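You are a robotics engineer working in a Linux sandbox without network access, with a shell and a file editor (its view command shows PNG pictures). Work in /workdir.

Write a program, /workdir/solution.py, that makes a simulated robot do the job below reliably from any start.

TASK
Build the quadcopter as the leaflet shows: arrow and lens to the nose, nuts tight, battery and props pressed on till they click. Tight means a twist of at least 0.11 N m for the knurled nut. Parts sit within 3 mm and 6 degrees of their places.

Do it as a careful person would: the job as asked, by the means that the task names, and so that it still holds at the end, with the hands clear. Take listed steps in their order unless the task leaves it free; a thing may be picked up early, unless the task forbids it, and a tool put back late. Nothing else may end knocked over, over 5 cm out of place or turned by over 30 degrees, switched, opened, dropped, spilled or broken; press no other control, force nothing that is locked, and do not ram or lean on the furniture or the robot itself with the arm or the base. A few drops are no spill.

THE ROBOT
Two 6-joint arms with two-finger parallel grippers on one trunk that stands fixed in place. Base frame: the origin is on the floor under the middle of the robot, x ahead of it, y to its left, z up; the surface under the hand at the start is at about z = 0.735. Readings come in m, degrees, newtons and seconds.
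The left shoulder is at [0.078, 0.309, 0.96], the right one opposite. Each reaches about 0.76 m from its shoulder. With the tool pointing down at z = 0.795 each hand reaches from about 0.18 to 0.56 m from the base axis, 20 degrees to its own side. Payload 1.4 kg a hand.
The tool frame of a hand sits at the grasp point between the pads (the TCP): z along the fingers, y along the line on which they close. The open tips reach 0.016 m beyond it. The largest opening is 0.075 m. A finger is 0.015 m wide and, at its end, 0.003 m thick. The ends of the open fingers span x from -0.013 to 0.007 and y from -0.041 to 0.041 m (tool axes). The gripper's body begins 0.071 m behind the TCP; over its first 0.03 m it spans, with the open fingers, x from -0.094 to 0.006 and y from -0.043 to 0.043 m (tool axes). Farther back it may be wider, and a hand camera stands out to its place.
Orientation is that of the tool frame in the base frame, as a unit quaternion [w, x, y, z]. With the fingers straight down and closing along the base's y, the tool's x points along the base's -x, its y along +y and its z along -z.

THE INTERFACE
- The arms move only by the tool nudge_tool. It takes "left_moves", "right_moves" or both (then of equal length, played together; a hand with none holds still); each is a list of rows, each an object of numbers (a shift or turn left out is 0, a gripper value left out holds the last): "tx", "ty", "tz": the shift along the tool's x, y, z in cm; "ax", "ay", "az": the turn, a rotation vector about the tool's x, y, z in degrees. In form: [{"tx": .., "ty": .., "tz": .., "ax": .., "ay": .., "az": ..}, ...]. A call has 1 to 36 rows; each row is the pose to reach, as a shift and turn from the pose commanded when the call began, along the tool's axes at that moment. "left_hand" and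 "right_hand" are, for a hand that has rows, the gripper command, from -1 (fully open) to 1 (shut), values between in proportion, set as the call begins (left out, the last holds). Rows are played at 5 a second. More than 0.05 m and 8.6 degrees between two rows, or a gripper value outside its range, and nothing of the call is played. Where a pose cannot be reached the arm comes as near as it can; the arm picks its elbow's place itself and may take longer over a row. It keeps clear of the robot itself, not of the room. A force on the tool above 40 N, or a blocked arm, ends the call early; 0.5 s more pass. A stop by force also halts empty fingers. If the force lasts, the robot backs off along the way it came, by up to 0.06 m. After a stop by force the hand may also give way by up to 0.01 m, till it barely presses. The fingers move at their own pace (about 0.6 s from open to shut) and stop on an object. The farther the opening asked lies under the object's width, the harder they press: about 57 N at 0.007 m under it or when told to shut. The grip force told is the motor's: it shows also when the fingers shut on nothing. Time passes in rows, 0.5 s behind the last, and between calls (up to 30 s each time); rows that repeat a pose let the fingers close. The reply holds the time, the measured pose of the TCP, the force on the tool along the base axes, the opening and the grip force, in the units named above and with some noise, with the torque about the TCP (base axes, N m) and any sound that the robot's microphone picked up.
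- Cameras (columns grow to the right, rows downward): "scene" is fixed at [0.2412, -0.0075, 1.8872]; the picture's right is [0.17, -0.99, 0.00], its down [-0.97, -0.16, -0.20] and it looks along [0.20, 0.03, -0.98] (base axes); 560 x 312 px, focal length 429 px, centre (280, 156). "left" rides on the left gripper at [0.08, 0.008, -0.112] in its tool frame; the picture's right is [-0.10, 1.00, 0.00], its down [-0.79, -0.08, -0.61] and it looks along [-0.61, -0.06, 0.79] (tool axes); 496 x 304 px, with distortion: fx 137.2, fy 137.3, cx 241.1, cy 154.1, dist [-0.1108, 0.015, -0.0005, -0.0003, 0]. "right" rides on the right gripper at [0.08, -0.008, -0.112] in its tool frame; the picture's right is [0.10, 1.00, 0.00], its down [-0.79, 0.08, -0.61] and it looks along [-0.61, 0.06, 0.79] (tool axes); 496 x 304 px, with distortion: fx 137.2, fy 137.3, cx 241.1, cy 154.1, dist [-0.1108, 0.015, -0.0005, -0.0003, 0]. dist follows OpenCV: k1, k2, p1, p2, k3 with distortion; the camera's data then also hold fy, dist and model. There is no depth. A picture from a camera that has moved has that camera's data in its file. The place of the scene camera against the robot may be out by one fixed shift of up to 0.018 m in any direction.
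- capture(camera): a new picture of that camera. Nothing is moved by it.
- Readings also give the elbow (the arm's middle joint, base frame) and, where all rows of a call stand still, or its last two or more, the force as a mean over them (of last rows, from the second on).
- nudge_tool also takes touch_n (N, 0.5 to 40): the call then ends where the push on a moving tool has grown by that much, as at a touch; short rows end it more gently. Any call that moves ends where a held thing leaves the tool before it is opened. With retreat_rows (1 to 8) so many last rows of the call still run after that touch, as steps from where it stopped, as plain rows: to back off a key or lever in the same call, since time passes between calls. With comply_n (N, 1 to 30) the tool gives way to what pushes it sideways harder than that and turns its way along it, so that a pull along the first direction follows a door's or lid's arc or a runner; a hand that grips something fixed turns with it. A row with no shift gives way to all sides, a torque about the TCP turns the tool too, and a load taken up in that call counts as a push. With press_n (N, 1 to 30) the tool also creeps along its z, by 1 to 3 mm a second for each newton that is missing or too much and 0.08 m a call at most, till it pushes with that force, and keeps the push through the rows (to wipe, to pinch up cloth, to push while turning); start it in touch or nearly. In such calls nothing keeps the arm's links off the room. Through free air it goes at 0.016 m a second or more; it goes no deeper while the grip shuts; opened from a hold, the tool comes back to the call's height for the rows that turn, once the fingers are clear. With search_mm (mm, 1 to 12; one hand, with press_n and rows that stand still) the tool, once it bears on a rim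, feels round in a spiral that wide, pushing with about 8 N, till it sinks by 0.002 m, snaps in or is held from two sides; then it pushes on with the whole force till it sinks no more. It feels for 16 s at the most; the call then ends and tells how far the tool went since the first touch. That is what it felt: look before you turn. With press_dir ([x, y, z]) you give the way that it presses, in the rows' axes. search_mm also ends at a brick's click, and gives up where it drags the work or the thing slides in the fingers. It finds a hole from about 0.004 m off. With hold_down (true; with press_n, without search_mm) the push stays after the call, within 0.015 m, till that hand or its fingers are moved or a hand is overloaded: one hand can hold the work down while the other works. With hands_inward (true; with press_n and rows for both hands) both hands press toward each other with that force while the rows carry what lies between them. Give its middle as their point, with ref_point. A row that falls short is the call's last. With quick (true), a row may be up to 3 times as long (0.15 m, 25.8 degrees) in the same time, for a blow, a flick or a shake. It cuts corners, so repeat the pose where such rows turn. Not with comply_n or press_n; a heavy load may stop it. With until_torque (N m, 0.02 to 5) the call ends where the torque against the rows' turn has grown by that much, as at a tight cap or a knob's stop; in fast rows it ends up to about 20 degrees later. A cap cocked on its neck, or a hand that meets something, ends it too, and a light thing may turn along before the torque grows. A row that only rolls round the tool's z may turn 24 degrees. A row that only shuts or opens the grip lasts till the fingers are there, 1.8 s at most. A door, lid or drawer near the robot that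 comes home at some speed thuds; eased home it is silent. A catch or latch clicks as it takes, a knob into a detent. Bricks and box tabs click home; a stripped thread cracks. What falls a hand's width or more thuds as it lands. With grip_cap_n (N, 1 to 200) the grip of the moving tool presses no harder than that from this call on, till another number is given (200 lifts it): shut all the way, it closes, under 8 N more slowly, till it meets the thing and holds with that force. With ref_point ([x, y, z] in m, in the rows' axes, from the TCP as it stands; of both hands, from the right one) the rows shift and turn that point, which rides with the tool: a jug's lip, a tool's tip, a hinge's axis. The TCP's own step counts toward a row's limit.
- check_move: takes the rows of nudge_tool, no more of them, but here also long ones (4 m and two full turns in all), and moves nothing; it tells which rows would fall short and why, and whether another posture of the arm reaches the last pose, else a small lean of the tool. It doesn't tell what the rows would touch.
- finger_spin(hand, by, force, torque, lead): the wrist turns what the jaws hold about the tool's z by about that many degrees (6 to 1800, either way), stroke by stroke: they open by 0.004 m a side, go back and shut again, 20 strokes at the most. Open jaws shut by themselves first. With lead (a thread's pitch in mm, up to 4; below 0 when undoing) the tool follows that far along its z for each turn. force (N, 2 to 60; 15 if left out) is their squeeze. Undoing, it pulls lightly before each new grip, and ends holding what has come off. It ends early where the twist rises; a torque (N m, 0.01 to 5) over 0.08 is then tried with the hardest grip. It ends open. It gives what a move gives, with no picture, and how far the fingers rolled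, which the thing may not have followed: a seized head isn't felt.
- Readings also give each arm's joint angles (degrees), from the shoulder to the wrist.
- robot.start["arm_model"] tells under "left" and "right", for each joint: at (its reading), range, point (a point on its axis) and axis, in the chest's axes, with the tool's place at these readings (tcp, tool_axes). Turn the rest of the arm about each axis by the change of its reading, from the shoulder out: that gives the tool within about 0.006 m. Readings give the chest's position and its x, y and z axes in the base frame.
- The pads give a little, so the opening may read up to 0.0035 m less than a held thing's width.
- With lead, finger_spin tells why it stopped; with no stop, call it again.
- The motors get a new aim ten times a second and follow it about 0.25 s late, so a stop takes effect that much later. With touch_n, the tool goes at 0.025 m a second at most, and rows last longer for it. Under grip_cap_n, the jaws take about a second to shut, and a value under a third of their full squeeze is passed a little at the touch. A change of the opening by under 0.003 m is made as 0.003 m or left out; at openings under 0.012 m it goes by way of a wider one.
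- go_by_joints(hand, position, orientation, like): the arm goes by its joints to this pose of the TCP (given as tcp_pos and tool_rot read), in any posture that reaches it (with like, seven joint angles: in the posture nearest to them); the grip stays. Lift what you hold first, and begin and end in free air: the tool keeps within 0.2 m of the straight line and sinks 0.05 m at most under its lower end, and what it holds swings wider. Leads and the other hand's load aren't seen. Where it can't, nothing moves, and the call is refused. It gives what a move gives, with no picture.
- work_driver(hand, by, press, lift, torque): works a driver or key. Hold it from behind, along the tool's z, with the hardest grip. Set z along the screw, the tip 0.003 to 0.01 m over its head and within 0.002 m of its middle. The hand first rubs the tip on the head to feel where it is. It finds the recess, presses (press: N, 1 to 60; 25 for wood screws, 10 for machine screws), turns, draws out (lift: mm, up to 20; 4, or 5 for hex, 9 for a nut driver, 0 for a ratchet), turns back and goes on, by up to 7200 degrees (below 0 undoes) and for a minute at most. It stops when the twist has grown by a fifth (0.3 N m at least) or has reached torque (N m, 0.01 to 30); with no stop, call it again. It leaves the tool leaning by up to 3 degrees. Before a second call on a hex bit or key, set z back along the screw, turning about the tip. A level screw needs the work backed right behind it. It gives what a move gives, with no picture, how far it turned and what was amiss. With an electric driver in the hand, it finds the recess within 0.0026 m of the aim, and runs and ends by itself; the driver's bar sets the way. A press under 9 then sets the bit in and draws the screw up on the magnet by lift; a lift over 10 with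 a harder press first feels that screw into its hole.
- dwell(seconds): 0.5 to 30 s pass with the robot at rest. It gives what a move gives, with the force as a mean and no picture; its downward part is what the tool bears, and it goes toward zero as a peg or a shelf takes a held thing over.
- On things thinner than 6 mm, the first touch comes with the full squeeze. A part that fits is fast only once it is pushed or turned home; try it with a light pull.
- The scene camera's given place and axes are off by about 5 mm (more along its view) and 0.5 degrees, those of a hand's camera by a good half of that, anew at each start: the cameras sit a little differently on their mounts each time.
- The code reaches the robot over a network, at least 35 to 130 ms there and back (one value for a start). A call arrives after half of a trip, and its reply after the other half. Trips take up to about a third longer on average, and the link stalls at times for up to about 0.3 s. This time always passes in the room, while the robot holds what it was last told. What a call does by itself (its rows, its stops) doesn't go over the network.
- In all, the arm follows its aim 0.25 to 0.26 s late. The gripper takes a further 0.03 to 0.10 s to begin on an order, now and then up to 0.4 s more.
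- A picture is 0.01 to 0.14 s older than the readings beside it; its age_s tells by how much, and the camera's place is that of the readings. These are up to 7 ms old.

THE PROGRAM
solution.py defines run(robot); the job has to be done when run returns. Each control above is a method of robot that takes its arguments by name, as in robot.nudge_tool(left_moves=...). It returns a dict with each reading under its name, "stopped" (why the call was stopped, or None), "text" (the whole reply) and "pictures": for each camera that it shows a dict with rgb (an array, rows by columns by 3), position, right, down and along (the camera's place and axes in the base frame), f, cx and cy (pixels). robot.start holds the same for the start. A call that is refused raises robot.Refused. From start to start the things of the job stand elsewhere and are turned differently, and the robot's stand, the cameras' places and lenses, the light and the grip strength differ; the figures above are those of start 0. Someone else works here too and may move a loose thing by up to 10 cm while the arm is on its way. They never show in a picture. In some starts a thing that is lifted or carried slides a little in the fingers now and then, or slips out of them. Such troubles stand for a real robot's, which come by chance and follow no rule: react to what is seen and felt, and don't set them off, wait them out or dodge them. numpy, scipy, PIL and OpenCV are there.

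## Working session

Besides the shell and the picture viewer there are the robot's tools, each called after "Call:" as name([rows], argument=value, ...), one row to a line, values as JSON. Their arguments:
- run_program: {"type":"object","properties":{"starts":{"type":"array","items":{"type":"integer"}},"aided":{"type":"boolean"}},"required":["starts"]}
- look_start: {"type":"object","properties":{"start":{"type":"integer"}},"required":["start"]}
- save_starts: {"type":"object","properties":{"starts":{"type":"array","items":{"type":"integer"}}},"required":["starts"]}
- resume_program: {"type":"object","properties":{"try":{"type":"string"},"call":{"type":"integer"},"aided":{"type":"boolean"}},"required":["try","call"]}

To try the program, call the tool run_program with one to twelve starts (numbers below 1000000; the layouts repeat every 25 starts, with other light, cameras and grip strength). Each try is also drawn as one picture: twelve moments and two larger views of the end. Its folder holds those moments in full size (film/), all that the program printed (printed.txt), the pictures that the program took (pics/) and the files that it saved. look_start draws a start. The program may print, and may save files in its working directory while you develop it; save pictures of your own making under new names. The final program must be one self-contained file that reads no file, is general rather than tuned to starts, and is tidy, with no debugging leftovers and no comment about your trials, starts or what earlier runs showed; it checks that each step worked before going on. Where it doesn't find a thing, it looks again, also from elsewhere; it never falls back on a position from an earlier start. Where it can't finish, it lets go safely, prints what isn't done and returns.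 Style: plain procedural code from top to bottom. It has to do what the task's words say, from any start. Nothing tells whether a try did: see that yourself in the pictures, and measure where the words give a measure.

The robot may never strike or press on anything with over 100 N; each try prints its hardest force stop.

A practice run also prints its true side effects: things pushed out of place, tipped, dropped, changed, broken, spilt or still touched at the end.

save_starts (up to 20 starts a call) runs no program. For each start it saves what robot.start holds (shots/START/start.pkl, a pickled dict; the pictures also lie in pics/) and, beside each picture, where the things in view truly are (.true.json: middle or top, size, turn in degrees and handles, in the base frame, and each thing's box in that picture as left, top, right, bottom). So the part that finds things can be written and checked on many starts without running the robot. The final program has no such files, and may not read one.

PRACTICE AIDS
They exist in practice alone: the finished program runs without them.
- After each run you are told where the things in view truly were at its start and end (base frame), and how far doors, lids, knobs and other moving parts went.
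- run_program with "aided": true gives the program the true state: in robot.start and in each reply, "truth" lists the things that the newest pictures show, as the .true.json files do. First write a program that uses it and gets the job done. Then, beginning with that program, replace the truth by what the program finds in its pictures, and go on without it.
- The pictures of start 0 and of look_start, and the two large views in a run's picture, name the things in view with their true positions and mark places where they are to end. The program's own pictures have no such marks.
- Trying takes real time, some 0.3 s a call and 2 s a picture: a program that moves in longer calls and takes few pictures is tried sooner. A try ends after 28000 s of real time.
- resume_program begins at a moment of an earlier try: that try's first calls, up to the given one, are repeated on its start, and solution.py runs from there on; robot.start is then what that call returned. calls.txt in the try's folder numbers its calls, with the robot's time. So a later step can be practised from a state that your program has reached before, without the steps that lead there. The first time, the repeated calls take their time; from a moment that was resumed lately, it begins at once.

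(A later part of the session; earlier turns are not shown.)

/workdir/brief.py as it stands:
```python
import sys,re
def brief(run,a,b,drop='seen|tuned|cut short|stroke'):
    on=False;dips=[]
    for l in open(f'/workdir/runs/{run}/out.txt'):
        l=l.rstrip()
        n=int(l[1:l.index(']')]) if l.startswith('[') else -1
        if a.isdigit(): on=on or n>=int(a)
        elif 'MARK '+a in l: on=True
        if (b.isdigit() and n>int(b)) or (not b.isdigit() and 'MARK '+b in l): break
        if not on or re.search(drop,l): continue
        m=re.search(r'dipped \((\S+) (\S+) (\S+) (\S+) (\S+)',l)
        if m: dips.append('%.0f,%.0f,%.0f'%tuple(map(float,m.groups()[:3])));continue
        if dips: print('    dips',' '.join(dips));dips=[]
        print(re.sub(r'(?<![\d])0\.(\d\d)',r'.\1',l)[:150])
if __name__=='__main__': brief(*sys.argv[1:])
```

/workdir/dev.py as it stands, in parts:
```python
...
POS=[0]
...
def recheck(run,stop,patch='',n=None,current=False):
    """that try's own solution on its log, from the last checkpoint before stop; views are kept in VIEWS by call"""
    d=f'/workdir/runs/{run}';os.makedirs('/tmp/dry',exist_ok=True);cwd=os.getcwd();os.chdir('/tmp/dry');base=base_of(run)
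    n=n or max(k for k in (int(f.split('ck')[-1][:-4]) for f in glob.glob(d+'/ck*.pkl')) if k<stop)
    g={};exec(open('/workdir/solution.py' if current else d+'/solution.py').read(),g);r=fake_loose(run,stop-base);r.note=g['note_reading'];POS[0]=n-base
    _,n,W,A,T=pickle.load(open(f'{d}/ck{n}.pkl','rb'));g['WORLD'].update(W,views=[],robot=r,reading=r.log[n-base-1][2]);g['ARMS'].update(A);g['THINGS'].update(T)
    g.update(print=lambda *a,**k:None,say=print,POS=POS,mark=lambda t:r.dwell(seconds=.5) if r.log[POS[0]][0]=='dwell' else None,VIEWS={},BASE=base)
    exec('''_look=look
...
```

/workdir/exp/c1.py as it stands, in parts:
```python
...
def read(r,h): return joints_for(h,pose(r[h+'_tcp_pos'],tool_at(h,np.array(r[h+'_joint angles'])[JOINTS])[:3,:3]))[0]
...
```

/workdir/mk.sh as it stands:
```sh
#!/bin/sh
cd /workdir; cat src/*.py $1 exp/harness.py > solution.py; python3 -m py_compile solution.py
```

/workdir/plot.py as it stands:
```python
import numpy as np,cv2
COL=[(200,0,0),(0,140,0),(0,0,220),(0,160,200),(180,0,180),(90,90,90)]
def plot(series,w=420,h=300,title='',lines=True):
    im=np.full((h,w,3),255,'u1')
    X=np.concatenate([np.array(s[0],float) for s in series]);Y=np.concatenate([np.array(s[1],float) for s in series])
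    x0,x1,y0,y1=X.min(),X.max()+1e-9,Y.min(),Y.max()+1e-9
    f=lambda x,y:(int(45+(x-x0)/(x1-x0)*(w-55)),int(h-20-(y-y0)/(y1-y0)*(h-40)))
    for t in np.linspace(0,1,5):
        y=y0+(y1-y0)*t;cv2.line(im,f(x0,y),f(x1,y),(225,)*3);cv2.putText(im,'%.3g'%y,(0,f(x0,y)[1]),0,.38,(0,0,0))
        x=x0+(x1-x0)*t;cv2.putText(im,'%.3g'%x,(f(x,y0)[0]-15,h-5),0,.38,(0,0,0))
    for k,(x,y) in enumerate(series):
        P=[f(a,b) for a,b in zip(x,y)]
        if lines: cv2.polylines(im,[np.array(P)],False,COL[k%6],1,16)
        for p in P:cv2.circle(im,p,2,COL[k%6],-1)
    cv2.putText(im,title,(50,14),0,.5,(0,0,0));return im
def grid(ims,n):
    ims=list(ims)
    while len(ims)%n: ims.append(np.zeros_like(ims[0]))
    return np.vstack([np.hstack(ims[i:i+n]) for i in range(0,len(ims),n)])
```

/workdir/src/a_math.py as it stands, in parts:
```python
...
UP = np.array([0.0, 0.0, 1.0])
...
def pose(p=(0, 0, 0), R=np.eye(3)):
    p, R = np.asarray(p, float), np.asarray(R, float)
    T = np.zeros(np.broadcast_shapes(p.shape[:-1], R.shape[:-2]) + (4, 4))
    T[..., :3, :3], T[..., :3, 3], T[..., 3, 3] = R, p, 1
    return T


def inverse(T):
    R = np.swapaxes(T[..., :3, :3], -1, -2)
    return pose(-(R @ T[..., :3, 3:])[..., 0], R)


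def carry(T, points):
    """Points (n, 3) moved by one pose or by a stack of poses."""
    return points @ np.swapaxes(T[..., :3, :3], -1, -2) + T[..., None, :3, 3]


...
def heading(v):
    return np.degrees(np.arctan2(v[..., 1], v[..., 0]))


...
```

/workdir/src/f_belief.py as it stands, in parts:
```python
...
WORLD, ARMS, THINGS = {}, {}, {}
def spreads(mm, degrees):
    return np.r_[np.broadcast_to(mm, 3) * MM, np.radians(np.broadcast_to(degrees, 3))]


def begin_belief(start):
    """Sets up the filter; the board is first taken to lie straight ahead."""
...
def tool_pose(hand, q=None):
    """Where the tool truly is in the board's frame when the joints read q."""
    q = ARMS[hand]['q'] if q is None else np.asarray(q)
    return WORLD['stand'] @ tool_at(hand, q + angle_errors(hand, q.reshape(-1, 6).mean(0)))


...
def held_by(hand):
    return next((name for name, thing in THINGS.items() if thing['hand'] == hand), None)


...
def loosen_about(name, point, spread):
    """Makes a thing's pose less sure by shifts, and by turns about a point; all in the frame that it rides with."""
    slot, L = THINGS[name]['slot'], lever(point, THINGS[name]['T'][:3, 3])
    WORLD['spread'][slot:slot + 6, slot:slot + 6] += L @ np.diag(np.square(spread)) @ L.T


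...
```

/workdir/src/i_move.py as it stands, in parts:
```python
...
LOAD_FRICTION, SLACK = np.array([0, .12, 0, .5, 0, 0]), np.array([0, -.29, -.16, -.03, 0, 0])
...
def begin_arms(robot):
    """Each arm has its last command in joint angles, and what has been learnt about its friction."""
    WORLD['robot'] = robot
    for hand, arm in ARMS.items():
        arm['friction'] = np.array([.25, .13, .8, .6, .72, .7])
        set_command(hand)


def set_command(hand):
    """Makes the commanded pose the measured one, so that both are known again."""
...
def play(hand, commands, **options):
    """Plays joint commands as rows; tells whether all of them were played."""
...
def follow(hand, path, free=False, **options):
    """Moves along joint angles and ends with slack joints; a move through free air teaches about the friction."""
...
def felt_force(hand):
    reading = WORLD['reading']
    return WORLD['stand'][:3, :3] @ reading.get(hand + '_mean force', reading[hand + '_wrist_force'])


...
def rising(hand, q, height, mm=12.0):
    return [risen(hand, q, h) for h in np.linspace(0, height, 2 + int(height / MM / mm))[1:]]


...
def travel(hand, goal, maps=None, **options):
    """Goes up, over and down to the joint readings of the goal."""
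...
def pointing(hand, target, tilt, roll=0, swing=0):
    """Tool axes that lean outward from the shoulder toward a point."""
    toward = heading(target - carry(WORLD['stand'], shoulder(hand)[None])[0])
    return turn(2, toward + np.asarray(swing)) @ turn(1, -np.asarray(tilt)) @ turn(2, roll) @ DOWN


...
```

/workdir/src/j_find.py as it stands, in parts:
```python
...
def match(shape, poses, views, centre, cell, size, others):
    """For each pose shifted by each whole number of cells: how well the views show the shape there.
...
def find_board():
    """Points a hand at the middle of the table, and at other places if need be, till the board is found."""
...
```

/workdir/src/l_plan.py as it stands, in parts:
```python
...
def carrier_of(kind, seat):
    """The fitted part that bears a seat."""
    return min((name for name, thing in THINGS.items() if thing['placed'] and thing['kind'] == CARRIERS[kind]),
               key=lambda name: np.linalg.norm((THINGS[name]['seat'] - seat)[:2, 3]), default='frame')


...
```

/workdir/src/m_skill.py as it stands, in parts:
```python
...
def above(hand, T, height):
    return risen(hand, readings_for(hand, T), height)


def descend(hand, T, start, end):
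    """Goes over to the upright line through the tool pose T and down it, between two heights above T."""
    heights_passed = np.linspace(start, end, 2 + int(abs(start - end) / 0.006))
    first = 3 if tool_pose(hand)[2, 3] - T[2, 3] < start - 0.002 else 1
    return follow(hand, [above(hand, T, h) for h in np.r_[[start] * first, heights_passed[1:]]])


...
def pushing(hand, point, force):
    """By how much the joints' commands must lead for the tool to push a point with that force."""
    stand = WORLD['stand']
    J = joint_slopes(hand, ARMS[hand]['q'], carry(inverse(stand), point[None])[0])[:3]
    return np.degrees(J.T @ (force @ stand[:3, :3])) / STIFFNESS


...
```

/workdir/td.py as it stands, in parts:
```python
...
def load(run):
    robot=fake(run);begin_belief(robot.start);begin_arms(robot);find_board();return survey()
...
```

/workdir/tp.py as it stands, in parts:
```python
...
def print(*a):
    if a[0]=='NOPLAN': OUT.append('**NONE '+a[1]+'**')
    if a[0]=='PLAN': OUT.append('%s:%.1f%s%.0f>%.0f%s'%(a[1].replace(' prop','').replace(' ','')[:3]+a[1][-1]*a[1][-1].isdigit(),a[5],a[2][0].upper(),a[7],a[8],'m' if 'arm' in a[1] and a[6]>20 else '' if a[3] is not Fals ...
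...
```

```bash
cd /workdir; cat > exp/b1.py <<'E'
def run(robot):
    begin_belief(robot.start); begin_arms(robot); find_board()
    hand='left'
    R=pointing(hand,np.array([.095,.095,0]),45)
    T=pose(np.array([.095,.095,.003])-R@np.array([-.0045,0,.016]),R)
    travel(hand,above(hand,T,.03),left_hand=1)
    arm=ARMS[hand]
    for tag,forces in (('A',list(np.linspace(0,32,11)[1:])+[32]+list(np.linspace(32,0,5)[1:])),('B',list(np.linspace(0,32,9)[1:])+[32]*12),('C',list(np.linspace(0,32,31)[1:])),
        ('D',list(np.linspace(0,32,9)[1:])+[32]*12+list(np.linspace(32,0,9)[1:])),('E',list(np.linspace(0,13,5)[1:])+[13]*12)):
        descend(hand,T,.02,-.003)
        tip=carry(tool_pose(hand),np.array([[-.0045,0,.016]]))[0];q=arm['q']
        C=[q+SLACK+pushing(hand,tip,-f*UP) for f in forces]
        print(tag,'q',q,'lead',np.array(C)[np.argmax(forces)]-q,'t',WORLD['reading']['time_s'])
        set_=set_command
        globals()['set_command']=lambda h:(print('at stop',ARMS[h]['q']-q,felt_force(h),WORLD['reading']['time_s']),set_(h))
        play(hand,C)
        globals()['set_command']=set_
        print(tag,'after',arm['q']-q,felt_force(hand),WORLD['reading']['time_s'])
        play(hand,np.linspace(arm['command'],arm['q']+SLACK,5)[1:])
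        follow(hand,rising(hand,arm['q'],.025))
E
./mk.sh exp/b1.py
```

```text
(no output)
```

Call:
run_program(starts=[6])

```text
start 6: the program ran to its end; ended at 66 s after 31 calls; force stops 0; side effects: none; picture: runs/022_start6/film.png
truly, at the start (base frame, m): motor arm middle [0.384, 0.252, 0.762], turned 84.0 degrees; motor arm middle [0.405, 0.36, 0.762], turned 3.0 degrees; motor arm middle [0.47, 0.26, 0.762], turned -106.0 degrees; motor arm middle [0.686, 0.309, 0.762], turned -167.0 degrees; arm clamp plate middle [0.385, 0.13, 0.757], turned -90.0 degrees; motor driver board middle [0.323, 0.052, 0.751], turned 160.0 degrees; autopilot board middle [0.541, 0.109, 0.754], turned 17.0 degrees; nose camera middle [0.595, 0.18, 0.758], turned -81.0 degrees; top deck middle [0.549, -0.296, 0.766], turned 88.0 degrees; knurled nut middle [0.459, -0.231, 0.753], turned -76.0 degrees; knurled nut middle [0.368, -0.339, 0.753], turned -3.0 degrees; knurled nut middle [0.391, 0.023, 0.753], turned -117.0 degrees; knurled nut middle [0.314, -0.023, 0.753], turned 93.0 degrees; clip-in battery middle [0.579, -0.492, 0.761], turned 69.0 degrees; orange push-on prop middle [0.336, -0.467, 0.754], turned -54.0 degrees; green push-on prop middle [0.45, -0.484, 0.754], turned 100.0 degrees
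truly, at the end (base frame, m): motor arm middle [0.384, 0.252, 0.762], turned 84.0 degrees; motor arm middle [0.405, 0.36, 0.762], turned 3.0 degrees; motor arm middle [0.47, 0.26, 0.762], turned -106.0 degrees; motor arm middle [0.686, 0.309, 0.762], turned -167.0 degrees; arm clamp plate middle [0.385, 0.13, 0.757], turned -90.0 degrees; motor driver board middle [0.323, 0.052, 0.751], turned 160.0 degrees; autopilot board middle [0.541, 0.109, 0.754], turned 17.0 degrees; nose camera middle [0.595, 0.18, 0.758], turned -81.0 degrees; top deck middle [0.549, -0.296, 0.766], turned 88.0 degrees; knurled nut middle [0.459, -0.231, 0.753], turned -76.0 degrees; knurled nut middle [0.368, -0.339, 0.753], turned -3.0 degrees; knurled nut middle [0.391, 0.023, 0.753], turned -117.0 degrees; knurled nut middle [0.314, -0.023, 0.753], turned 93.0 degrees; clip-in battery middle [0.579, -0.492, 0.761], turned 69.0 degrees; orange push-on prop middle [0.336, -0.467, 0.754], turned -54.0 degrees; green push-on prop middle [0.45, -0.484, 0.754], turned 100.0 degrees
```

```bash
cd /workdir; cat runs/022_start6/out.txt | cut -c1-200
```

```text
[7] A q (26 60 73 -1.3 89 2.5) lead (0.00 13.6 8.5 29 0.17 0.11) t 16.8
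[8] TEXT stopped in row 11 (left hand): the arm was blocked (hand on something outside); the commanded pose is now the measured one
[8] cut short: stopped in row 11 (left hand): the arm was blocked (hand on something outside); the commanded pose is now the measured one
[8] at stop (0.06 -1.2 2.1 0.65 -0.03 -0.03) (-4.7 1.5 4.0) 19.6
[9] A after (0.09 -0.76 0.97 0.48 -0.00 -0.00) (0.80 0.09 3.0) 20
[12] B q (26 60 74 -1.6 89 2.5) lead (0.00 13.6 8.5 29 0.17 0.11) t 26
[13] TEXT stopped in row 9 (left hand): the arm was blocked (hand on something outside); the commanded pose is now the measured one
[13] cut short: stopped in row 9 (left hand): the arm was blocked (hand on something outside); the commanded pose is now the measured one
[13] at stop (0.07 -1.1 1.8 1.0 -0.02 -0.02) (-4.7 1.7 2.9) 29
[14] B after (0.05 -0.77 0.68 1.2 0.04 0.04) (0.89 -0.91 1.9) 29
[17] C q (26 60 73 -0.39 89 2.5) lead (0.00 13.6 8.5 29 0.08 0.13) t 35
[18] TEXT stopped in row 28 (left hand): the arm was blocked (hand on something outside); the commanded pose is now the measured one
[18] cut short: stopped in row 28 (left hand): the arm was blocked (hand on something outside); the commanded pose is now the measured one
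[18] at stop (0.03 -0.77 1.7 -0.13 -0.05 -0.05) (-2.1 2.2 1.5) 41
[19] C after (-0.01 -0.54 0.72 0.32 -0.11 -0.01) (0.60 -0.11 1.00) 42
[22] D q (26 60 73 -1.3 89 2.5) lead (0.00 13.6 8.5 29 0.10 0.13) t 48
[23] TEXT stopped in row 9 (left hand): the arm was blocked (hand on something outside); the commanded pose is now the measured one
[23] cut short: stopped in row 9 (left hand): the arm was blocked (hand on something outside); the commanded pose is now the measured one
[23] at stop (-0.02 -1.4 2.6 0.57 -0.04 0.05) (-2.7 0.12 1.8) 50
[24] D after (-0.01 -0.93 1.3 0.39 -0.03 0.06) (1.7 -0.92 3.4) 51
[27] E q (26 60 73 -1.6 89 2.5) lead (0.00 5.4 3.4 11.9 0.05 0.05) t 57
[28] TEXT stopped in row 16 (left hand): the arm was blocked (hand on something outside); the commanded pose is now the measured one
[28] cut short: stopped in row 16 (left hand): the arm was blocked (hand on something outside); the commanded pose is now the measured one
[28] at stop (0.06 -0.28 0.62 -0.34 0.05 0.04) (1.1 -0.50 12.7) 62
[29] E after (0.05 -0.34 0.61 -0.37 -0.04 -0.03) (0.31 0.90 0.10) 62
[31] real 270 s cpu 2 s
```

```bash
cd /workdir; cat > exp/b1.py <<'E'
def run(robot):
    begin_belief(robot.start); begin_arms(robot); find_board()
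    hand='left'
    arm=ARMS[hand]
    L=lambda a,b,n:list(np.linspace(a,b,n+1)[1:])
    import os
    s=int(os.getcwd().split('start')[-1])
    tests={6:[('A',(.095,.095),45,L(0,20,4)+[20,34,34,20,10,0],{}),('B',(.095,.095),45,L(0,20,4)+[20,36,20,10,0],{}),('C',(.095,.095),45,L(0,20,4)+[20,35,50,50,35,20,0],{})],
       12:[('D',(-.095,.095),8,L(0,24,4)+L(24,42,18),{}),('E',(.095,.095),36,L(0,20,4)+L(20,38,18),{}),('F',(.095,.095),45,L(0,24,4)+[24]*10+L(24,0,4),{})],
       13:[('G',(.095,.095),45,L(0,22,6)+[22]*16,{'press_n':30}),('H',(.095,.095),45,L(0,32,10)+[32]*10,{'press_n':30})]}[s]
    for tag,xy,tilt,forces,opt in tests:
        R=pointing(hand,np.array([*xy,0]),tilt)
        T=pose(np.array([*xy,.003])-R@np.array([-.0045,0,.016]),R)
        travel(hand,above(hand,T,.02),left_hand=1)
        descend(hand,T,.02,-.003)
        tip=carry(tool_pose(hand),np.array([[-.0045,0,.016]]))[0];q=arm['q']
        C=[q+SLACK+pushing(hand,tip,-f*UP) for f in forces]
        print(tag,'q',q,'lead',np.array(C)[np.argmax(forces)]-q,'t',WORLD['reading']['time_s'],len(C))
        set_=set_command
        globals()['set_command']=lambda h:(print('at stop',ARMS[h]['q']-q,felt_force(h),WORLD['reading']['time_s']),set_(h))
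        if opt: play(hand,C,press_dir=(-R[2]).tolist(),**opt)
        else: play(hand,C,quick=True)
        globals()['set_command']=set_
        print(tag,'after',arm['q']-q,felt_force(hand),WORLD['reading']['time_s'])
        set_command(hand)
        follow(hand,rising(hand,arm['q'],.025))
E
./mk.sh exp/b1.py
```

```text
(no output)
```

Call:
run_program(starts=[6,12,13])

```text
start 6: the program ran to its end; ended at 45 s after 23 calls; force stops 0; side effects: none; picture: runs/023_start6/film.png
truly, at the start (base frame, m): motor arm middle [0.384, 0.252, 0.762], turned 84.0 degrees; motor arm middle [0.405, 0.36, 0.762], turned 3.0 degrees; motor arm middle [0.47, 0.26, 0.762], turned -106.0 degrees; motor arm middle [0.686, 0.309, 0.762], turned -167.0 degrees; arm clamp plate middle [0.385, 0.13, 0.757], turned -90.0 degrees; motor driver board middle [0.323, 0.052, 0.751], turned 160.0 degrees; autopilot board middle [0.541, 0.109, 0.754], turned 17.0 degrees; nose camera middle [0.595, 0.18, 0.758], turned -81.0 degrees; top deck middle [0.549, -0.296, 0.766], turned 88.0 degrees; knurled nut middle [0.459, -0.231, 0.753], turned -76.0 degrees; knurled nut middle [0.368, -0.339, 0.753], turned -3.0 degrees; knurled nut middle [0.391, 0.023, 0.753], turned -117.0 degrees; knurled nut middle [0.314, -0.023, 0.753], turned 93.0 degrees; clip-in battery middle [0.579, -0.492, 0.761], turned 69.0 degrees; orange push-on prop middle [0.336, -0.467, 0.754], turned -54.0 degrees; green push-on prop middle [0.45, -0.484, 0.754], turned 100.0 degrees
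truly, at the end (base frame, m): motor arm middle [0.384, 0.252, 0.762], turned 84.0 degrees; motor arm middle [0.405, 0.36, 0.762], turned 3.0 degrees; motor arm middle [0.47, 0.26, 0.762], turned -106.0 degrees; motor arm middle [0.686, 0.309, 0.762], turned -167.0 degrees; arm clamp plate middle [0.385, 0.13, 0.757], turned -90.0 degrees; motor driver board middle [0.323, 0.052, 0.751], turned 160.0 degrees; autopilot board middle [0.541, 0.109, 0.754], turned 17.0 degrees; nose camera middle [0.595, 0.18, 0.758], turned -81.0 degrees; top deck middle [0.549, -0.296, 0.766], turned 88.0 degrees; knurled nut middle [0.459, -0.231, 0.753], turned -76.0 degrees; knurled nut middle [0.368, -0.339, 0.753], turned -3.0 degrees; knurled nut middle [0.391, 0.023, 0.753], turned -117.0 degrees; knurled nut middle [0.314, -0.023, 0.753], turned 93.0 degrees; clip-in battery middle [0.579, -0.492, 0.761], turned 69.0 degrees; orange push-on prop middle [0.336, -0.467, 0.754], turned -54.0 degrees; green push-on prop middle [0.45, -0.484, 0.754], turned 100.0 degrees

start 12: the program ran to its end; ended at 48 s after 22 calls; force stops 0; side effects: none; picture: runs/023_start12/film.png
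truly, at the start (base frame, m): motor arm middle [0.365, 0.358, 0.762], turned -90.0 degrees; motor arm middle [0.417, 0.255, 0.762], turned 90.0 degrees; motor arm middle [0.479, 0.255, 0.762], turned 90.0 degrees; motor arm middle [0.541, 0.255, 0.762], turned 90.0 degrees; arm clamp plate middle [0.385, 0.13, 0.757], turned -90.0 degrees; motor driver board middle [0.39, 0.046, 0.751], turned -18.0 degrees; autopilot board middle [0.614, 0.335, 0.751], turned -175.0 degrees; nose camera middle [0.598, 0.275, 0.758], turned 121.0 degrees; top deck middle [0.534, -0.262, 0.766], turned -70.0 degrees; knurled nut middle [0.328, -0.318, 0.753], turned -157.0 degrees; knurled nut middle [0.338, -0.166, 0.753], turned 161.0 degrees; knurled nut middle [0.452, 0.033, 0.753], turned -164.0 degrees; knurled nut middle [0.331, -0.065, 0.753], turned -86.0 degrees; clip-in battery middle [0.567, -0.377, 0.761], turned 136.0 degrees; orange push-on prop middle [0.327, -0.462, 0.754], turned -124.0 degrees; green push-on prop middle [0.442, -0.425, 0.757], turned -90.0 degrees
truly, at the end (base frame, m): motor arm middle [0.365, 0.358, 0.762], turned -90.0 degrees; motor arm middle [0.417, 0.255, 0.762], turned 90.0 degrees; motor arm middle [0.479, 0.255, 0.762], turned 90.0 degrees; motor arm middle [0.541, 0.255, 0.762], turned 90.0 degrees; arm clamp plate middle [0.385, 0.13, 0.757], turned -90.0 degrees; motor driver board middle [0.39, 0.046, 0.751], turned -18.0 degrees; autopilot board middle [0.614, 0.335, 0.751], turned -175.0 degrees; nose camera middle [0.598, 0.275, 0.758], turned 121.0 degrees; top deck middle [0.534, -0.263, 0.766], turned -69.0 degrees; knurled nut middle [0.328, -0.318, 0.753], turned -157.0 degrees; knurled nut middle [0.338, -0.166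, 0.753], turned 161.0 degrees; knurled nut middle [0.452, 0.033, 0.753], turned -164.0 degrees; knurled nut middle [0.331, -0.065, 0.753], turned -86.0 degrees; clip-in battery middle [0.567, -0.377, 0.761], turned 136.0 degrees; orange push-on prop middle [0.327, -0.462, 0.754], turned -124.0 degrees; green push-on prop middle [0.442, -0.425, 0.757], turned -90.0 degrees

start 13: the program ran to its end; ended at 31 s after 17 calls; force stops 1, the hardest at 40 N; side effects: none; picture: runs/023_start13/film.png
truly, at the start (base frame, m): motor arm middle [0.355, 0.255, 0.762], turned 90.0 degrees; motor arm middle [0.398, 0.255, 0.762], turned 91.0 degrees; motor arm middle [0.478, 0.296, 0.762], turned 102.0 degrees; motor arm middle [0.556, 0.399, 0.762], turned -102.0 degrees; arm clamp plate middle [0.385, 0.13, 0.757], turned -90.0 degrees; motor driver board middle [0.45, -0.151, 0.753], turned 137.0 degrees; autopilot board middle [0.559, 0.01, 0.751], turned -102.0 degrees; nose camera middle [0.587, 0.188, 0.758], turned -27.0 degrees; top deck middle [0.592, -0.28, 0.766], turned -90.0 degrees; knurled nut middle [0.354, -0.039, 0.753], turned -125.0 degrees; knurled nut middle [0.361, -0.117, 0.753], turned 166.0 degrees; knurled nut middle [0.474, -0.207, 0.753], turned 152.0 degrees; knurled nut middle [0.509, -0.323, 0.753], turned 151.0 degrees; clip-in battery middle [0.568, -0.372, 0.761], turned 104.0 degrees; orange push-on prop middle [0.317, -0.29, 0.754], turned 75.0 degrees; green push-on prop middle [0.438, -0.463, 0.754], turned 96.0 degrees
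truly, at the end (base frame, m): motor arm middle [0.355, 0.255, 0.762], turned 90.0 degrees; motor arm middle [0.398, 0.255, 0.762], turned 91.0 degrees; motor arm middle [0.478, 0.296, 0.762], turned 102.0 degrees; motor arm middle [0.556, 0.399, 0.762], turned -102.0 degrees; arm clamp plate middle [0.385, 0.13, 0.757], turned -90.0 degrees; motor driver board middle [0.45, -0.151, 0.753], turned 137.0 degrees; autopilot board middle [0.559, 0.01, 0.751], turned -102.0 degrees; nose camera middle [0.587, 0.188, 0.758], turned -27.0 degrees; top deck middle [0.592, -0.28, 0.766], turned -90.0 degrees; knurled nut middle [0.354, -0.039, 0.753], turned -125.0 degrees; knurled nut middle [0.361, -0.117, 0.753], turned 166.0 degrees; knurled nut middle [0.474, -0.207, 0.753], turned 152.0 degrees; knurled nut middle [0.509, -0.323, 0.753], turned 151.0 degrees; clip-in battery middle [0.568, -0.372, 0.761], turned 104.0 degrees; orange push-on prop middle [0.316, -0.29, 0.754], turned 74.0 degrees; green push-on prop middle [0.438, -0.462, 0.754], turned 96.0 degrees
```

```bash
cd /workdir; cat runs/023_start*/out.txt | grep -v "cut short" | cut -c1-220; for s in 6 12 13; do python3 - <<E
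import pickle
L=pickle.load(open('runs/023_start$s/log.pkl','rb'))[1]
print([len(k['left_moves']) for n,k,r in L if n=='nudge_tool' and (k.get('quick') or k.get('press_n'))])
E
done
```

```text
[7] D q (37 56 70 47 92 -0.95) lead (-0.01 13.2 6.8 -0.48 -0.13 0.09) t 15.2 22
[8] TEXT stopped in row 18 (left hand): the arm was blocked (hand on something outside); the commanded pose is now the measured one
[8] at stop (-0.01 0.23 -0.31 0.38 0.01 0.08) (0.40 0.10 5.8) 19.4
[9] D after (-0.05 0.09 -0.20 0.21 0.01 0.05) (-0.10 -0.30 1.0) 20
[13] E q (26 70 49 26 92 -0.94) lead (-0.01 16.4 9.8 27 -0.16 -0.38) t 29 22
[14] TEXT stopped in row 12 (left hand): the arm was blocked (hand on something outside); the commanded pose is now the measured one
[14] at stop (0.01 -0.21 0.87 -0.26 0.01 0.01) (-1.4 1.8 0.40) 32
[15] E after (0.01 -0.16 0.23 0.03 0.01 0.01) (0.10 0.10 0.40) 33
[19] F q (26 63 69 2.5 91 -0.83) lead (-0.01 10.3 6.4 22 0.01 -0.36) t 41 18
[20] F after (-0.08 -0.05 -0.18 0.32 0.01 0.01) (-0.60 -0.30 0.70) 45
[22] real 147 s cpu 2 s
[7] G q (27 60 74 -3.2 90 -1.6) lead (0.00 9.3 5.8 20 -0.48 0.65) t 14.9 22
[8] TEXT stopped in row 9 (left hand): the arm was blocked (hand on something outside); the commanded pose is now the measured one
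[8] at stop (0.07 1.8 0.92 -7.6 -0.30 0.02) (-0.82 -0.19 23) 17.1
[9] G after (0.03 1.9 0.24 -7.0 -0.26 0.05) (0.10 -0.80 -0.50) 17.9
[13] H q (27 60 74 -3.5 89 -1.7) lead (0.00 13.6 8.5 29 -0.61 0.94) t 26 20
[14] TEXT stopped in row 7 (left hand): the force on the tool passed its limit at 40 N (the readings are from after the stop); the commanded pose is now the measured one
[14] at stop (0.06 2.1 -0.53 -5.3 -0.45 0.14) (-0.10 1.00 1.8) 27
[15] H after (0.11 2.0 -0.46 -5.6 -0.49 0.11) (-0.50 -0.10 0.10) 28
[17] real 65 s cpu 2 s
[7] A q (26 60 73 -1.8 89 2.4) lead (0.00 14.5 9.1 31 0.10 0.14) t 17.1 10
[8] TEXT stopped in row 9 (left hand): the arm was blocked (hand on something outside); the commanded pose is now the measured one
[8] at stop (0.15 -1.6 2.9 1.2 -0.04 -0.04) (-2.3 1.3 2.1) 19.3
[9] A after (0.18 -1.2 1.5 0.86 -0.02 -0.02) (1.4 -0.61 2.5) 20
[13] B q (26 60 74 -2.4 89 2.4) lead (0.00 15.4 9.6 33 0.09 0.15) t 28 9
[14] TEXT stopped in row 8 (left hand): the arm was blocked (hand on something outside); the commanded pose is now the measured one
[14] at stop (0.03 -1.3 2.1 1.5 -0.15 -0.05) (-1.6 0.31 2.9) 30
[15] B after (0.11 -0.86 0.74 1.4 -0.07 -0.06) (0.29 -0.70 3.8) 31
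[19] C q (26 60 74 -1.8 89 2.6) lead (0.01 21 13.4 46 0.18 0.17) t 39 11
[20] TEXT stopped in row 9 (left hand): the arm was blocked (hand on something outside); the commanded pose is now the measured one
[20] at stop (0.11 -2.4 3.9 3.4 -0.09 0.01) (-4.3 1.9 0.60) 41
[21] C after (0.15 -1.7 2.4 1.9 0.04 0.04) (1.3 -1.2 2.1) 42
[23] real 124 s cpu 2 s
[12, 11, 16]
[22, 22, 18]
[22, 20]
```

```bash
cd /workdir; python3 brief.py 021_start107 740 960 | cut -c1-170 | head -120
```

```text
    dips 1,-0,1 1,-1,1 -1,-1,1 -1,-0,1 0,1,1 0,1,0 -0,1,0 -0,1,0 -1,-0,0 -2,0,0 1,-1,0 1,-1,0 -1,-3,-5
[791]    down (-.50 -2.9 1.7 -1.1 .39 .07) (1.0 -.53 5.1)
[792]   pressed 10 (-1.3 -3.5 1.0 -1.2 .47 .19) (.38 .10 7.6) 13.4
[793]   pressed 16 (-1.9 -3.0 .42 -1.3 .53 .37) (1.3 -.06 13.5) 13.4
[794]   pressed 21 (-2.2 -3.4 .00 -1.3 .63 .28) (.98 .07 18.8) 13.4
[795]   pressed 26 (-4.5 -4.9 -1.5 -1.4 .92 .18) (.21 .38 23) 13.4
[796] TEXT heard: snap
[796]   pressed 31 (-5.7 -5.2 -3.7 -1.6 1.1 .27) (.45 .63 28) 13.4
[798]   eased (-.64 -3.5 .38 -1.3 .14 .28) (.28 -.11 1.0)
[801] seated? 92 .61 (-1.2 -1.5 .59 -1.2 .14 -.18)
[802] MARK orange prop 1 t=1896 real=4573
[802] PLAN orange prop 1 right False 2 4.9 14.4 12.0 54
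[804] there? 99 .67 .27 ((.26 89 (.80 3.4)))
[807] down (-.78 1.8 -.54 .05 .25 -.11) (.09 -.20 .00) gap 16.0 (14.6 55 78 53 102 -67)
[811] lifted (127 .69 1.8) (.63 -.03 .57 .81 .02 .05) 13.4 (1.4 .58)
[816] there? 128 .72 .37 ((.35 1.4 (.30 2.0)))
[816] PLAN orange prop 1 left (-95 95) 1 1.7 14.4 10.0 10.1
[819] there? 86 .92 .55 ((.55 .22 (.43 .46)))
[822] down (.07 2.7 -1.8 .19 -.04 .18) (-.80 .13 .39) gap 16.0 (28 28 120 21 82 -40)
[823] down (-.04 .84 .34 -.03 .19 .15) (-.12 -.40 .30) gap 16.0 (28 28 121 20 82 -40)
[827] lifted (78 .94 1.2) (.10 -.07 -.00 .23 .13 -.58) 13.8 (.94 .92)
[829] over (75 .91 .58) (505 .83 124) (-2.2 4.2 30 .04 1.5 -2.4) (48 44 76 46 89 4.7)
    dips -1,-0,-0 -1,-2,-2 -0,-0,0 -2,-1,-0 2,-3,1 2,-3,1 0,-2,2 1,-2,1 4,-6,1 4,-6,0 27,-33,5 29,-35,5
[894] TEXT left hand out of reach, approached as far as the arm can: row 1 (row 1: joint 4 at its end (1 is at the shoulder); short by .019 m and 4.0 
[896] TEXT left hand out of reach, approached as far as the arm can: row 3 (row 3: joint 4 at its end (1 is at the shoulder); short by .017 m and 4.0 
[898] TEXT left hand out of reach, approached as far as the arm can: row 2 (row 2: joint 4 at its end (1 is at the shoulder); short by .015 m and 4.0 
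[900] TEXT left hand out of reach, approached as far as the arm can: row 2 (row 2: joint 4 at its end (1 is at the shoulder); short by .01 m and 2.0 d
    dips -16,21,-4
[904]    down (1.9 -9.4 5.4 -1.1 -.81 .14) (1.2 -1.1 4.0)
[905]   pressed 10 (.46 -9.3 3.5 -.98 -.47 .10) (1.1 -1.5 9.4) 13.8
[906]   pressed 16 (-.36 -9.9 1.5 -1.2 -.39 .07) (.59 -.83 12.8) 13.8
[907]   pressed 21 (-1.2 -10.0 .10 -1.3 -.10 .01) (.84 -.25 18.1) 13.8
[908]   pressed 26 (-1.7 -10.0 -4.4 -1.8 .39 -.01) (.63 .31 22) 13.8
[909]   pressed 31 (-4.5 -9.3 -6.9 -1.8 1.2 .09) (1.5 -.79 27) 13.8
[910]   pressed 36 (-5.8 -9.4 -13.7 -1.8 1.9 .12) (1.4 -.76 30) 13.8
[912]   eased (1.7 -10.9 -.13 -2.4 .48 .39) (-.68 .52 -.11)
[915] seated? 85 .85 (9.5 -3.5 -.04 -2.5 .98 -6.8)
[915] PLAN orange prop 1 right (-95 95) 1 1.6 14.4 2.7 .14
[918] there? 84 .83 .35 ((.41 31 (7.2 178)))
[918] PLAN orange prop 1 right (95 -95) 1 2.1 14.4 1.6 25
[920] there? 83 .34 .33 ((.48 21 (7.2 175)))
[920] PLAN orange prop 1 right (-95 95) 1 1.7 14.4 13.2 4.9
[922] there? 98 .26 .18 ((.18 32 (4.7 175)))
[926] PLAN orange prop 1 left (-95 95) 1 2.2 14.4 5.0 5.1
[929] there? 88 .01 -.20 ((.46 98 (45 158)))
[934] PLAN orange prop 1 left (-95 95) 1 2.2 14.4 .01 .16
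[937] there? 86 .01 -.14 ((.42 22 (35 173)))
[937] PLAN orange prop 1 right (-95 95) 1 1.8 14.4 15.6 4.9
[940] there? 100 .18 .17 ((-.03 139 (25 164)))
[944] PLAN orange prop 1 left (-95 95) 1 2.2 14.4 .01 .16
[947] there? 86 .02 -.16 ((.30 112 (46 166)))
```

```bash
cd /workdir; cat > /tmp/st.py <<'E'
import re,glob,collections,sys
S=collections.defaultdict(list)
for f in sorted(glob.glob(f'runs/{sys.argv[1]}_start*/out.txt')):
    kind=None;n=0
    for l in open(f):
        m=re.match(r'\[\d+\] PLAN (\D+?)( \d)? (left|right)',l)
        if m or 'MARK' in l:
            if n: S[kind].append(n)
            n=0
            if m: kind=m[1].split()[-1]
        if ' seen ' in l: n+=1
for k,v in S.items(): print(k,v)
E
python3 /tmp/st.py 021; cat odd.py; cat ideal.py; cat ov.py; tail -32 dev.py
```

```text
arm [2, 2, 2, 2, 1, 1, 1, 1, 1, 1, 1, 2, 4, 2, 1, 1, 1, 1, 1, 1, 1, 1, 1, 1, 1, 1, 1, 2, 2, 1, 1, 1]
clamp [2, 1, 1, 1, 1, 2, 2, 1]
driver [1, 1, 1, 1, 1, 2, 1, 1]
camera [1, 1, 1, 1, 1, 1, 1, 3]
autopilot [1, 2, 1, 2, 1, 1, 2, 1]
deck [1, 1, 1, 1, 1, 1, 2, 1]
nut [2, 1, 10, 1, 1, 2, 1, 10, 10, 1, 1, 1, 1, 2, 1, 1, 2, 1, 2, 2, 2, 1, 1, 1, 2, 2]
battery [1, 10, 10, 10, 10, 10, 1, 1]
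prop [7, 2, 2, 3, 10, 4, 1, 1, 1, 1, 1, 7, 10, 2, 2, 7, 7]
import sys,re
def odd(run,upto='nut 1'):
    out=[];dips=0;cur=''
    for l in open(f'/workdir/runs/{run}/out.txt'):
        l=re.sub(r'(?<![\d])0\.(\d\d)',r'.\1',l.rstrip());n=l[1:l.find(']')];w=l.split()[1:]
        if not w: continue
        if 'dipped' in l: dips+=1;continue
        if w[0] in('seen','tuned') or 'has slid' in l:
            if 'has slid' in l: cur+=' slid@'+n
            continue
        if dips: cur+=' D%d'%dips;dips=0
        if w[0]=='MARK':
            out.append(cur);cur='%s@%s:'%(' '.join(w[1:-2]),n)
            if upto and 'MARK '+upto in l: break
        elif w[0]=='PLAN':
            m=re.search(r'PLAN (.*) (left|right) (False|\(.*\)) (\d+) \S+ (\S+) (\S+) (\S+)',l)
            cur+=' |%s%s%s w%.0f t%.0f/%.0f'%('' if cur.startswith(m[1]+'@') else m[1]+' ',m[2][0],'~'+m[4] if m[3]=='False' else '',float(m[5]),float(m[6]),float(m[7]))
        elif w[0]=='there?':
            if float(w[2])<.55 or float(w[3])<.3: cur+=' ?%s(%s %s %s)'%(n,w[2],w[3],' '.join(w[4:]).replace('(','').replace(')',''))
        elif w[0]=='lifted':
            if float(w[2])<.5: cur+=' L'+w[2]
        elif w[0]=='seated?':
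            if float(w[2])<.5 or max(abs(float(x.strip('()'))) for x in w[3:6])>1.8: cur+=' S%s(%s)'%(n,' '.join(w[2:]))
        elif 'not between' in l: cur+=' LOST@'+n
        elif w[0]=='NOPLAN': cur+=' NOPLAN@'+n
        elif w[0]=='TEXT' and 'torque' not in l: cur+=' T@%s[%s]'%(n,re.sub(r'stopped in row \d+ \(\w+ hand\): ','',l[l.find('TEXT')+5:])[:28])
        elif w[0]=='pressed': cur+=' P'+w[1]
        elif w[0]=='round': cur+=' R(%s z%s)'%(' '.join(w[2:4]),w[6])
        elif 'not where' in l: cur+=' OFF@'+n
        elif w[0] in('Not','The','Traceback'): cur+=' '+' '.join(w)[:120]
    out.append(cur);return [o for o in out if o]
if __name__=='__main__':
    for r in sys.argv[2:]:
        print('==',r)
        for o in odd(r,sys.argv[1]):
            if o.count('|')>1 or re.search(r'[?]|L[.O]|slid|S\d|T@|OFF|D([5-9]|\d\d)|NOPLAN|Not|The|Trace',o): print('  ',o[:420])
# runs solution.py from a checkpoint on an ideal kinematic robot with stubbed vision, to catch exceptions
import sys,os
exec(open('/workdir/dev.py').read())
def ideal(ckfile,patch=''):
    os.makedirs('/tmp/dry',exist_ok=True);os.chdir('/tmp/dry')
    if os.path.exists('out.txt'): os.remove('out.txt')
    g={};exec(open('/workdir/solution.py').read(),g)
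    key,n,W,A,T=pickle.load(open(ckfile,'rb'));S={h:dict(T=tool_at(h,A[h]['command']),o=A[h]['opening'],g=-1) for h in SIDE};t=[key[0]*1000]
    def reply(**k):
        r={'time_s':t[0],'stopped':None,'text':'',**k}
        for h in SIDE:
            q=joints_for(h,S[h]['T'])-SLACK;X=tool_at(h,q)
            r.update({h+'_tcp_pos':X[:3,3],h+'_joint angles':np.insert(q,2,0),h+'_opening':S[h]['o'],h+'_wrist_force':np.zeros(3),h+'_ft_torque':np.zeros(3),h+'_grip_force':9.})
        return r
    def nudge_tool(**k):
        for h in SIDE:
            if h+'_moves' in k:
                rows=k[h+'_moves'];assert len(rows)<=36
                Ts=[np.eye(4)]+[pose(np.array([m['tx'],m['ty'],m['tz']])/100,Rotation.from_rotvec([m['ax'],m['ay'],m['az']],degrees=True).as_matrix()) for m in rows]
                for a,b in zip(Ts,Ts[1:]): assert np.less(gap_between(a,b),np.array([50,8.6])*(3 if k.get('quick') else 1)).all(),gap_between(a,b)
                S[h]['T']=S[h]['T']@Ts[-1];t[0]+=.2*len(rows)+.6
                if h+'_hand' in k: S[h]['o']=max(.0375*(1-k[h+'_hand']),.015)
        if 'until_torque' in k:
            h='left' if 'left_moves' in k else 'right';S[h]['T']=S[h]['T']@inverse(Ts[-1])@Ts[1];return reply(stopped='torque')
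        return reply(heard='snap' if abs(np.array(list(rows[-1].values()))[:3]).max()>1 and len(rows)==6 else None)
    def go(hand,position,orientation,like):
        w,x,y,z=orientation;S[hand]['T']=pose(position,Rotation.from_quat([x,y,z,w]).as_matrix());return reply()
    robot=types.SimpleNamespace(start=reply(),Refused=Refused,nudge_tool=nudge_tool,go_by_joints=go,capture=lambda camera:reply(),dwell=lambda seconds:reply(),check_move=None,finger_spin=None)
    exec('''
import collections
def look(hand): return {'fits':collections.defaultdict(lambda:(50,.9,0),{n:(50,.9,0) for n in THINGS}),'T':camera_pose(hand),'hand':hand}
def is_there(n,v): return True
def is_seated(*a): return True
def begin_arms(robot):
    WORLD['robot']=robot
    for a in ARMS.values(): a['friction']=np.zeros(6)
_res=resumed
def resumed(robot):
    _,n,W,A,T=pickle.load(open(CK,'rb'));WORLD.update({'clicks':0,**W},robot=robot,views=[]);ARMS.update(A);THINGS.update(T);THINGS['frame']['seat']=np.eye(4);begin_arms(robot);note_reading(robot.start);return True
LOAD_FRICTION=LOAD_FRICTION*0
''',g);g['CK']=ckfile;exec(patch,g)
    g['run'](robot);return open('out.txt').read()
if __name__=='__main__': print(ideal(os.path.abspath(sys.argv[1])))
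exec(open('dev.py').read())
run=sys.argv[1];ks=[int(a) for a in sys.argv[3:]]
g=recheck(run,max(ks)+1,n=max(k for k in (int(f.split('ck')[-1][:-4]) for f in glob.glob(f'runs/{run}/ck*.pkl')) if k<min(ks)));V=g['VIEWS'];print(list(V))
ims=[]
for k in ks:
    k=min(V,key=lambda j:abs(j-k));v=V[k];P=carry(v['scene']['fingers'][1],np.array([[0,0,.02]]))[0]
    ims.append(over(v,P,float(sys.argv[2]),400,text=k))
tile(ims,4)
def look(hand):
    v=_look(hand);VIEWS[POS[0]+BASE]=v;return v
''',g);exec(patch,g)
    try: g['build']()
    except End as e: str(e)=='end' or print(e)
    os.chdir(cwd)
    for k in('WORLD','ARMS','THINGS'): globals()[k].clear();globals()[k].update(g[k])
    return g
def tile(ims,per=4,fn='v/a.png'):
    ims=list(ims)
    while len(ims)%min(per,len(ims)): ims.append(ims[0]*0)
    show(fn,np.vstack([np.hstack(ims[i:i+per]) for i in range(0,len(ims),per)]))

def fake_loose(run,stop):
    """like fake, but keeps in step with the log at every capture"""
    r=fake(run,stop);log=r.log
    def move(**kw):
        if POS[0]>=min(len(log),stop): raise End('end')
        if log[POS[0]][0]!='capture': POS[0]+=1
        i=POS[0]-1
        while log[i][0]=='capture' or isinstance(log[i][2],str): i-=1
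        return unpack(log[i][2])
    def capture(**kw):
        while True:
            if POS[0]>=min(len(log),stop): raise End('end')
            POS[0]+=1
            if log[POS[0]-1][0]=='capture': break
            r.note(log[POS[0]-1][2])
        if log[POS[0]-1][1]!=kw: raise End('other camera at %d'%POS[0])
        return unpack(log[POS[0]-1][2])
    r.capture=capture;r.nudge_tool=r.go_by_joints=r.dwell=move
    return r
```

```bash
cd /workdir; grep -h "MARK" runs/021_start104/out.txt runs/021_start106/out.txt runs/021_start107/out.txt | grep -i "prop\|batt\|end"; cat > /tmp/pr.py <<'E'
exec(open('dev.py').read())
patch='''
_ho=hover_over
def hover_over(name,depth):
    if LOOSE and 'prop' in name:
        c=carrier_of(THINGS[name]['kind'],THINGS[name]['seat'])
        loosen_about(c,THINGS[c]['T'][:3,3],spreads((.3,.3,0),(0,0,2)))
    return _ho(name,depth)
def print(*a,**k):
    if a[0] in('  dipped','   down','  eased'): say(POS[0],a[0].strip()[:4],a[1][:3].round(1),end='; ' if a[0]=='  dipped' else '\\n')
    if a[0]==' seen':
        n=held_by('left') or held_by('right');c=carrier_of(THINGS[n]['kind'],THINGS[n]['seat']);X=inverse(THINGS['frame']['T']@THINGS[c]['seat'])@THINGS[c]['T']
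        say('\\n   seen %.2f %.2f yaw %.1f'%(a[1][1],a[2][1],heading(X[:3,0])),end=' ')
'''
run,n,stop=sys.argv[1],int(sys.argv[2]),int(sys.argv[3])
g=recheck(run,stop,'LOOSE=%s\n'%sys.argv[4]+patch,n=n)
E
(python3 /tmp/pr.py 021_start107 720 800 1 > /tmp/o1 2>&1 &  python3 /tmp/pr.py 021_start107 720 800 0 > /tmp/o0 2>&1; wait); cat /tmp/o0 /tmp/o1; ls runs/021_start107/ck*
```

```text
[688] MARK battery t=1434 real=4083
[722] MARK green prop 1 t=1502 real=4235
[789] MARK orange prop 1 t=1644 real=4517
[902] MARK green prop 2 t=1910 real=4851
[956] MARK end t=2040 real=5090
[759] MARK battery t=1724 real=3734
[787] MARK green prop 1 t=1776 real=3826
[851] MARK orange prop 1 t=1925 real=4058
[953] MARK green prop 2 t=2148 real=4485
[1402] MARK end t=3013 real=6183
[696] MARK battery t=1667 real=4070
[723] MARK green prop 1 t=1722 real=4170
[802] MARK orange prop 1 t=1896 real=4573
[1042] MARK end t=2494 real=5350
Traceback (most recent call last):
  File "/tmp/pr.py", line 16, in <module>
    g=recheck(run,stop,'LOOSE=%s\n'%sys.argv[4]+patch,n=n)
  File "<string>", line 108, in recheck
FileNotFoundError: [Errno 2] No such file or directory: '/workdir/runs/021_start107/ck720.pkl'
Traceback (most recent call last):
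  File "/tmp/pr.py", line 16, in <module>
    g=recheck(run,stop,'LOOSE=%s\n'%sys.argv[4]+patch,n=n)
  File "<string>", line 108, in recheck
FileNotFoundError: [Errno 2] No such file or directory: '/workdir/runs/021_start107/ck720.pkl'
runs/021_start107/ck1042.pkl
runs/021_start107/ck148.pkl
runs/021_start107/ck187.pkl
runs/021_start107/ck226.pkl
runs/021_start107/ck269.pkl
runs/021_start107/ck306.pkl
runs/021_start107/ck332.pkl
runs/021_start107/ck372.pkl
runs/021_start107/ck394.pkl
runs/021_start107/ck419.pkl
runs/021_start107/ck513.pkl
runs/021_start107/ck566.pkl
runs/021_start107/ck632.pkl
runs/021_start107/ck696.pkl
runs/021_start107/ck723.pkl
runs/021_start107/ck802.pkl
runs/021_start107/ck83.pkl
```

```bash
cd /workdir; (python3 /tmp/pr.py 021_start107 723 800 1 > /tmp/o1 2>&1 &  python3 /tmp/pr.py 021_start107 723 800 0 > /tmp/o0 2>&1; wait); cat /tmp/o0 /tmp/o1;  (python3 /tmp/pr.py 021_start104 722 900 1 > /tmp/o1 2>&1 &  python3 /tmp/pr.py 021_start106 787 1030 1 > /tmp/o0 2>&1; wait); cat /tmp/o1 /tmp/o0
```

```text
   seen 0.40 0.75 yaw -1.0 742 dipp [ 1.2 -0.4  1.4]; 743 dipp [ 1.3 -0.6  1.2]; 
   seen 0.61 0.76 yaw -1.1 752 dipp [-0.5 -0.7  0.7]; 753 dipp [-0.7 -0.1  0.5]; 
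   seen 0.57 0.76 yaw -1.3 761 dipp [0.  1.1 0.6]; 762 dipp [0.1 0.6 0.4]; 
   seen 0.49 0.84 yaw -1.4 768 dipp [-0.4  1.1  0.3]; 769 dipp [-0.4  0.9  0.1]; 
   seen 0.54 0.86 yaw -1.4 776 dipp [-1.3 -0.1  0.3]; 777 dipp [-1.6  0.1  0.2]; 
   seen 0.53 0.85 yaw -1.4 782 dipp [ 0.8 -1.4  0.3]; 783 dipp [ 0.7 -1.4  0.2]; 
   seen 0.64 0.87 yaw -1.4 790 dipp [-0.6 -3.3 -4.9]; 791 down [-0.5 -2.9  1.7]
798 ease [-0.6 -3.5  0.4]

   seen 0.40 0.75 yaw -0.9 740 dipp [4.4 0.7 7.9]; 741 dipp [4.3 1.5 7.9]; 
   seen 0.61 0.76 yaw -1.6 752 dipp [-0.3 -0.2  1.1]; 753 dipp [-0.5  0.4  1. ]; 
   seen 0.57 0.86 yaw -1.7 761 dipp [0.4 0.6 0.9]; 762 dipp [0.4 0.1 0.7]; 
   seen 0.49 0.85 yaw -1.8 770 dipp [3.4 1.6 7.1]; 770 dipp [3.4 1.6 7.1]; 
   seen 0.56 0.86 yaw -1.8 776 dipp [-1.  -0.5  0.4]; 777 dipp [-1.2 -0.3  0.3]; 
   seen 0.53 0.84 yaw -1.8 782 dipp [ 1.1 -1.7  0.4]; 783 dipp [ 1.  -1.8  0.3]; 
   seen 0.65 0.88 yaw -1.7 790 dipp [-0.3 -3.6 -4.8]; 791 down [-0.2 -3.2  1.8]
798 ease [-0.3 -3.8  0.5]

   seen 0.54 0.82 yaw -0.9 739 dipp [-0.1  0.1 -1.1]; 740 dipp [ 0.3  0.1 -1.8]; 
   seen 0.53 0.81 yaw -1.0 748 dipp [-0.6 -1.  -0.1]; 749 dipp [ 0.4 -0.9 -1.3]; 
   seen 0.54 0.81 yaw -1.0 754 dipp [ 0.2  1.  -0. ]; 755 dipp [ 0.5  0.5 -0.4]; 
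   seen 0.54 0.80 yaw -1.0 760 dipp [2.3 1.3 6.6]; 761 dipp [-0.   0.5 -0.2]; 
   seen 0.48 0.82 yaw -1.0 766 dipp [-0.3 -0.4  0. ]; 767 dipp [-0.  -0.7 -0.8]; 
   seen 0.47 0.81 yaw -1.1 773 dipp [ 2.4 -0.1  4.5]; 773 dipp [ 2.4 -0.1  4.5]; 
   seen 0.50 0.81 yaw -1.1 779 dipp [-0.2 -1.8  0.3]; 780 dipp [ 1.  -1.1 -4.5]; 781 down [0.5 0.3 1.6]
785 ease [ 0.5 -0.3  1. ]

   seen 0.84 0.85 yaw -2.9 886 dipp [ 0.9 -0.7  0.4]; 887 dipp [ 0.8 -0.6  0.1]; 
   seen 0.90 0.83 yaw -2.8 891 dipp [-0.7  0.5 -0.9]; 892 dipp [-1.1  0.1 -4.7]; 893 down [-0.5 -0.3  1.6]
898 ease [-1.2 -0.9  0.4]
```

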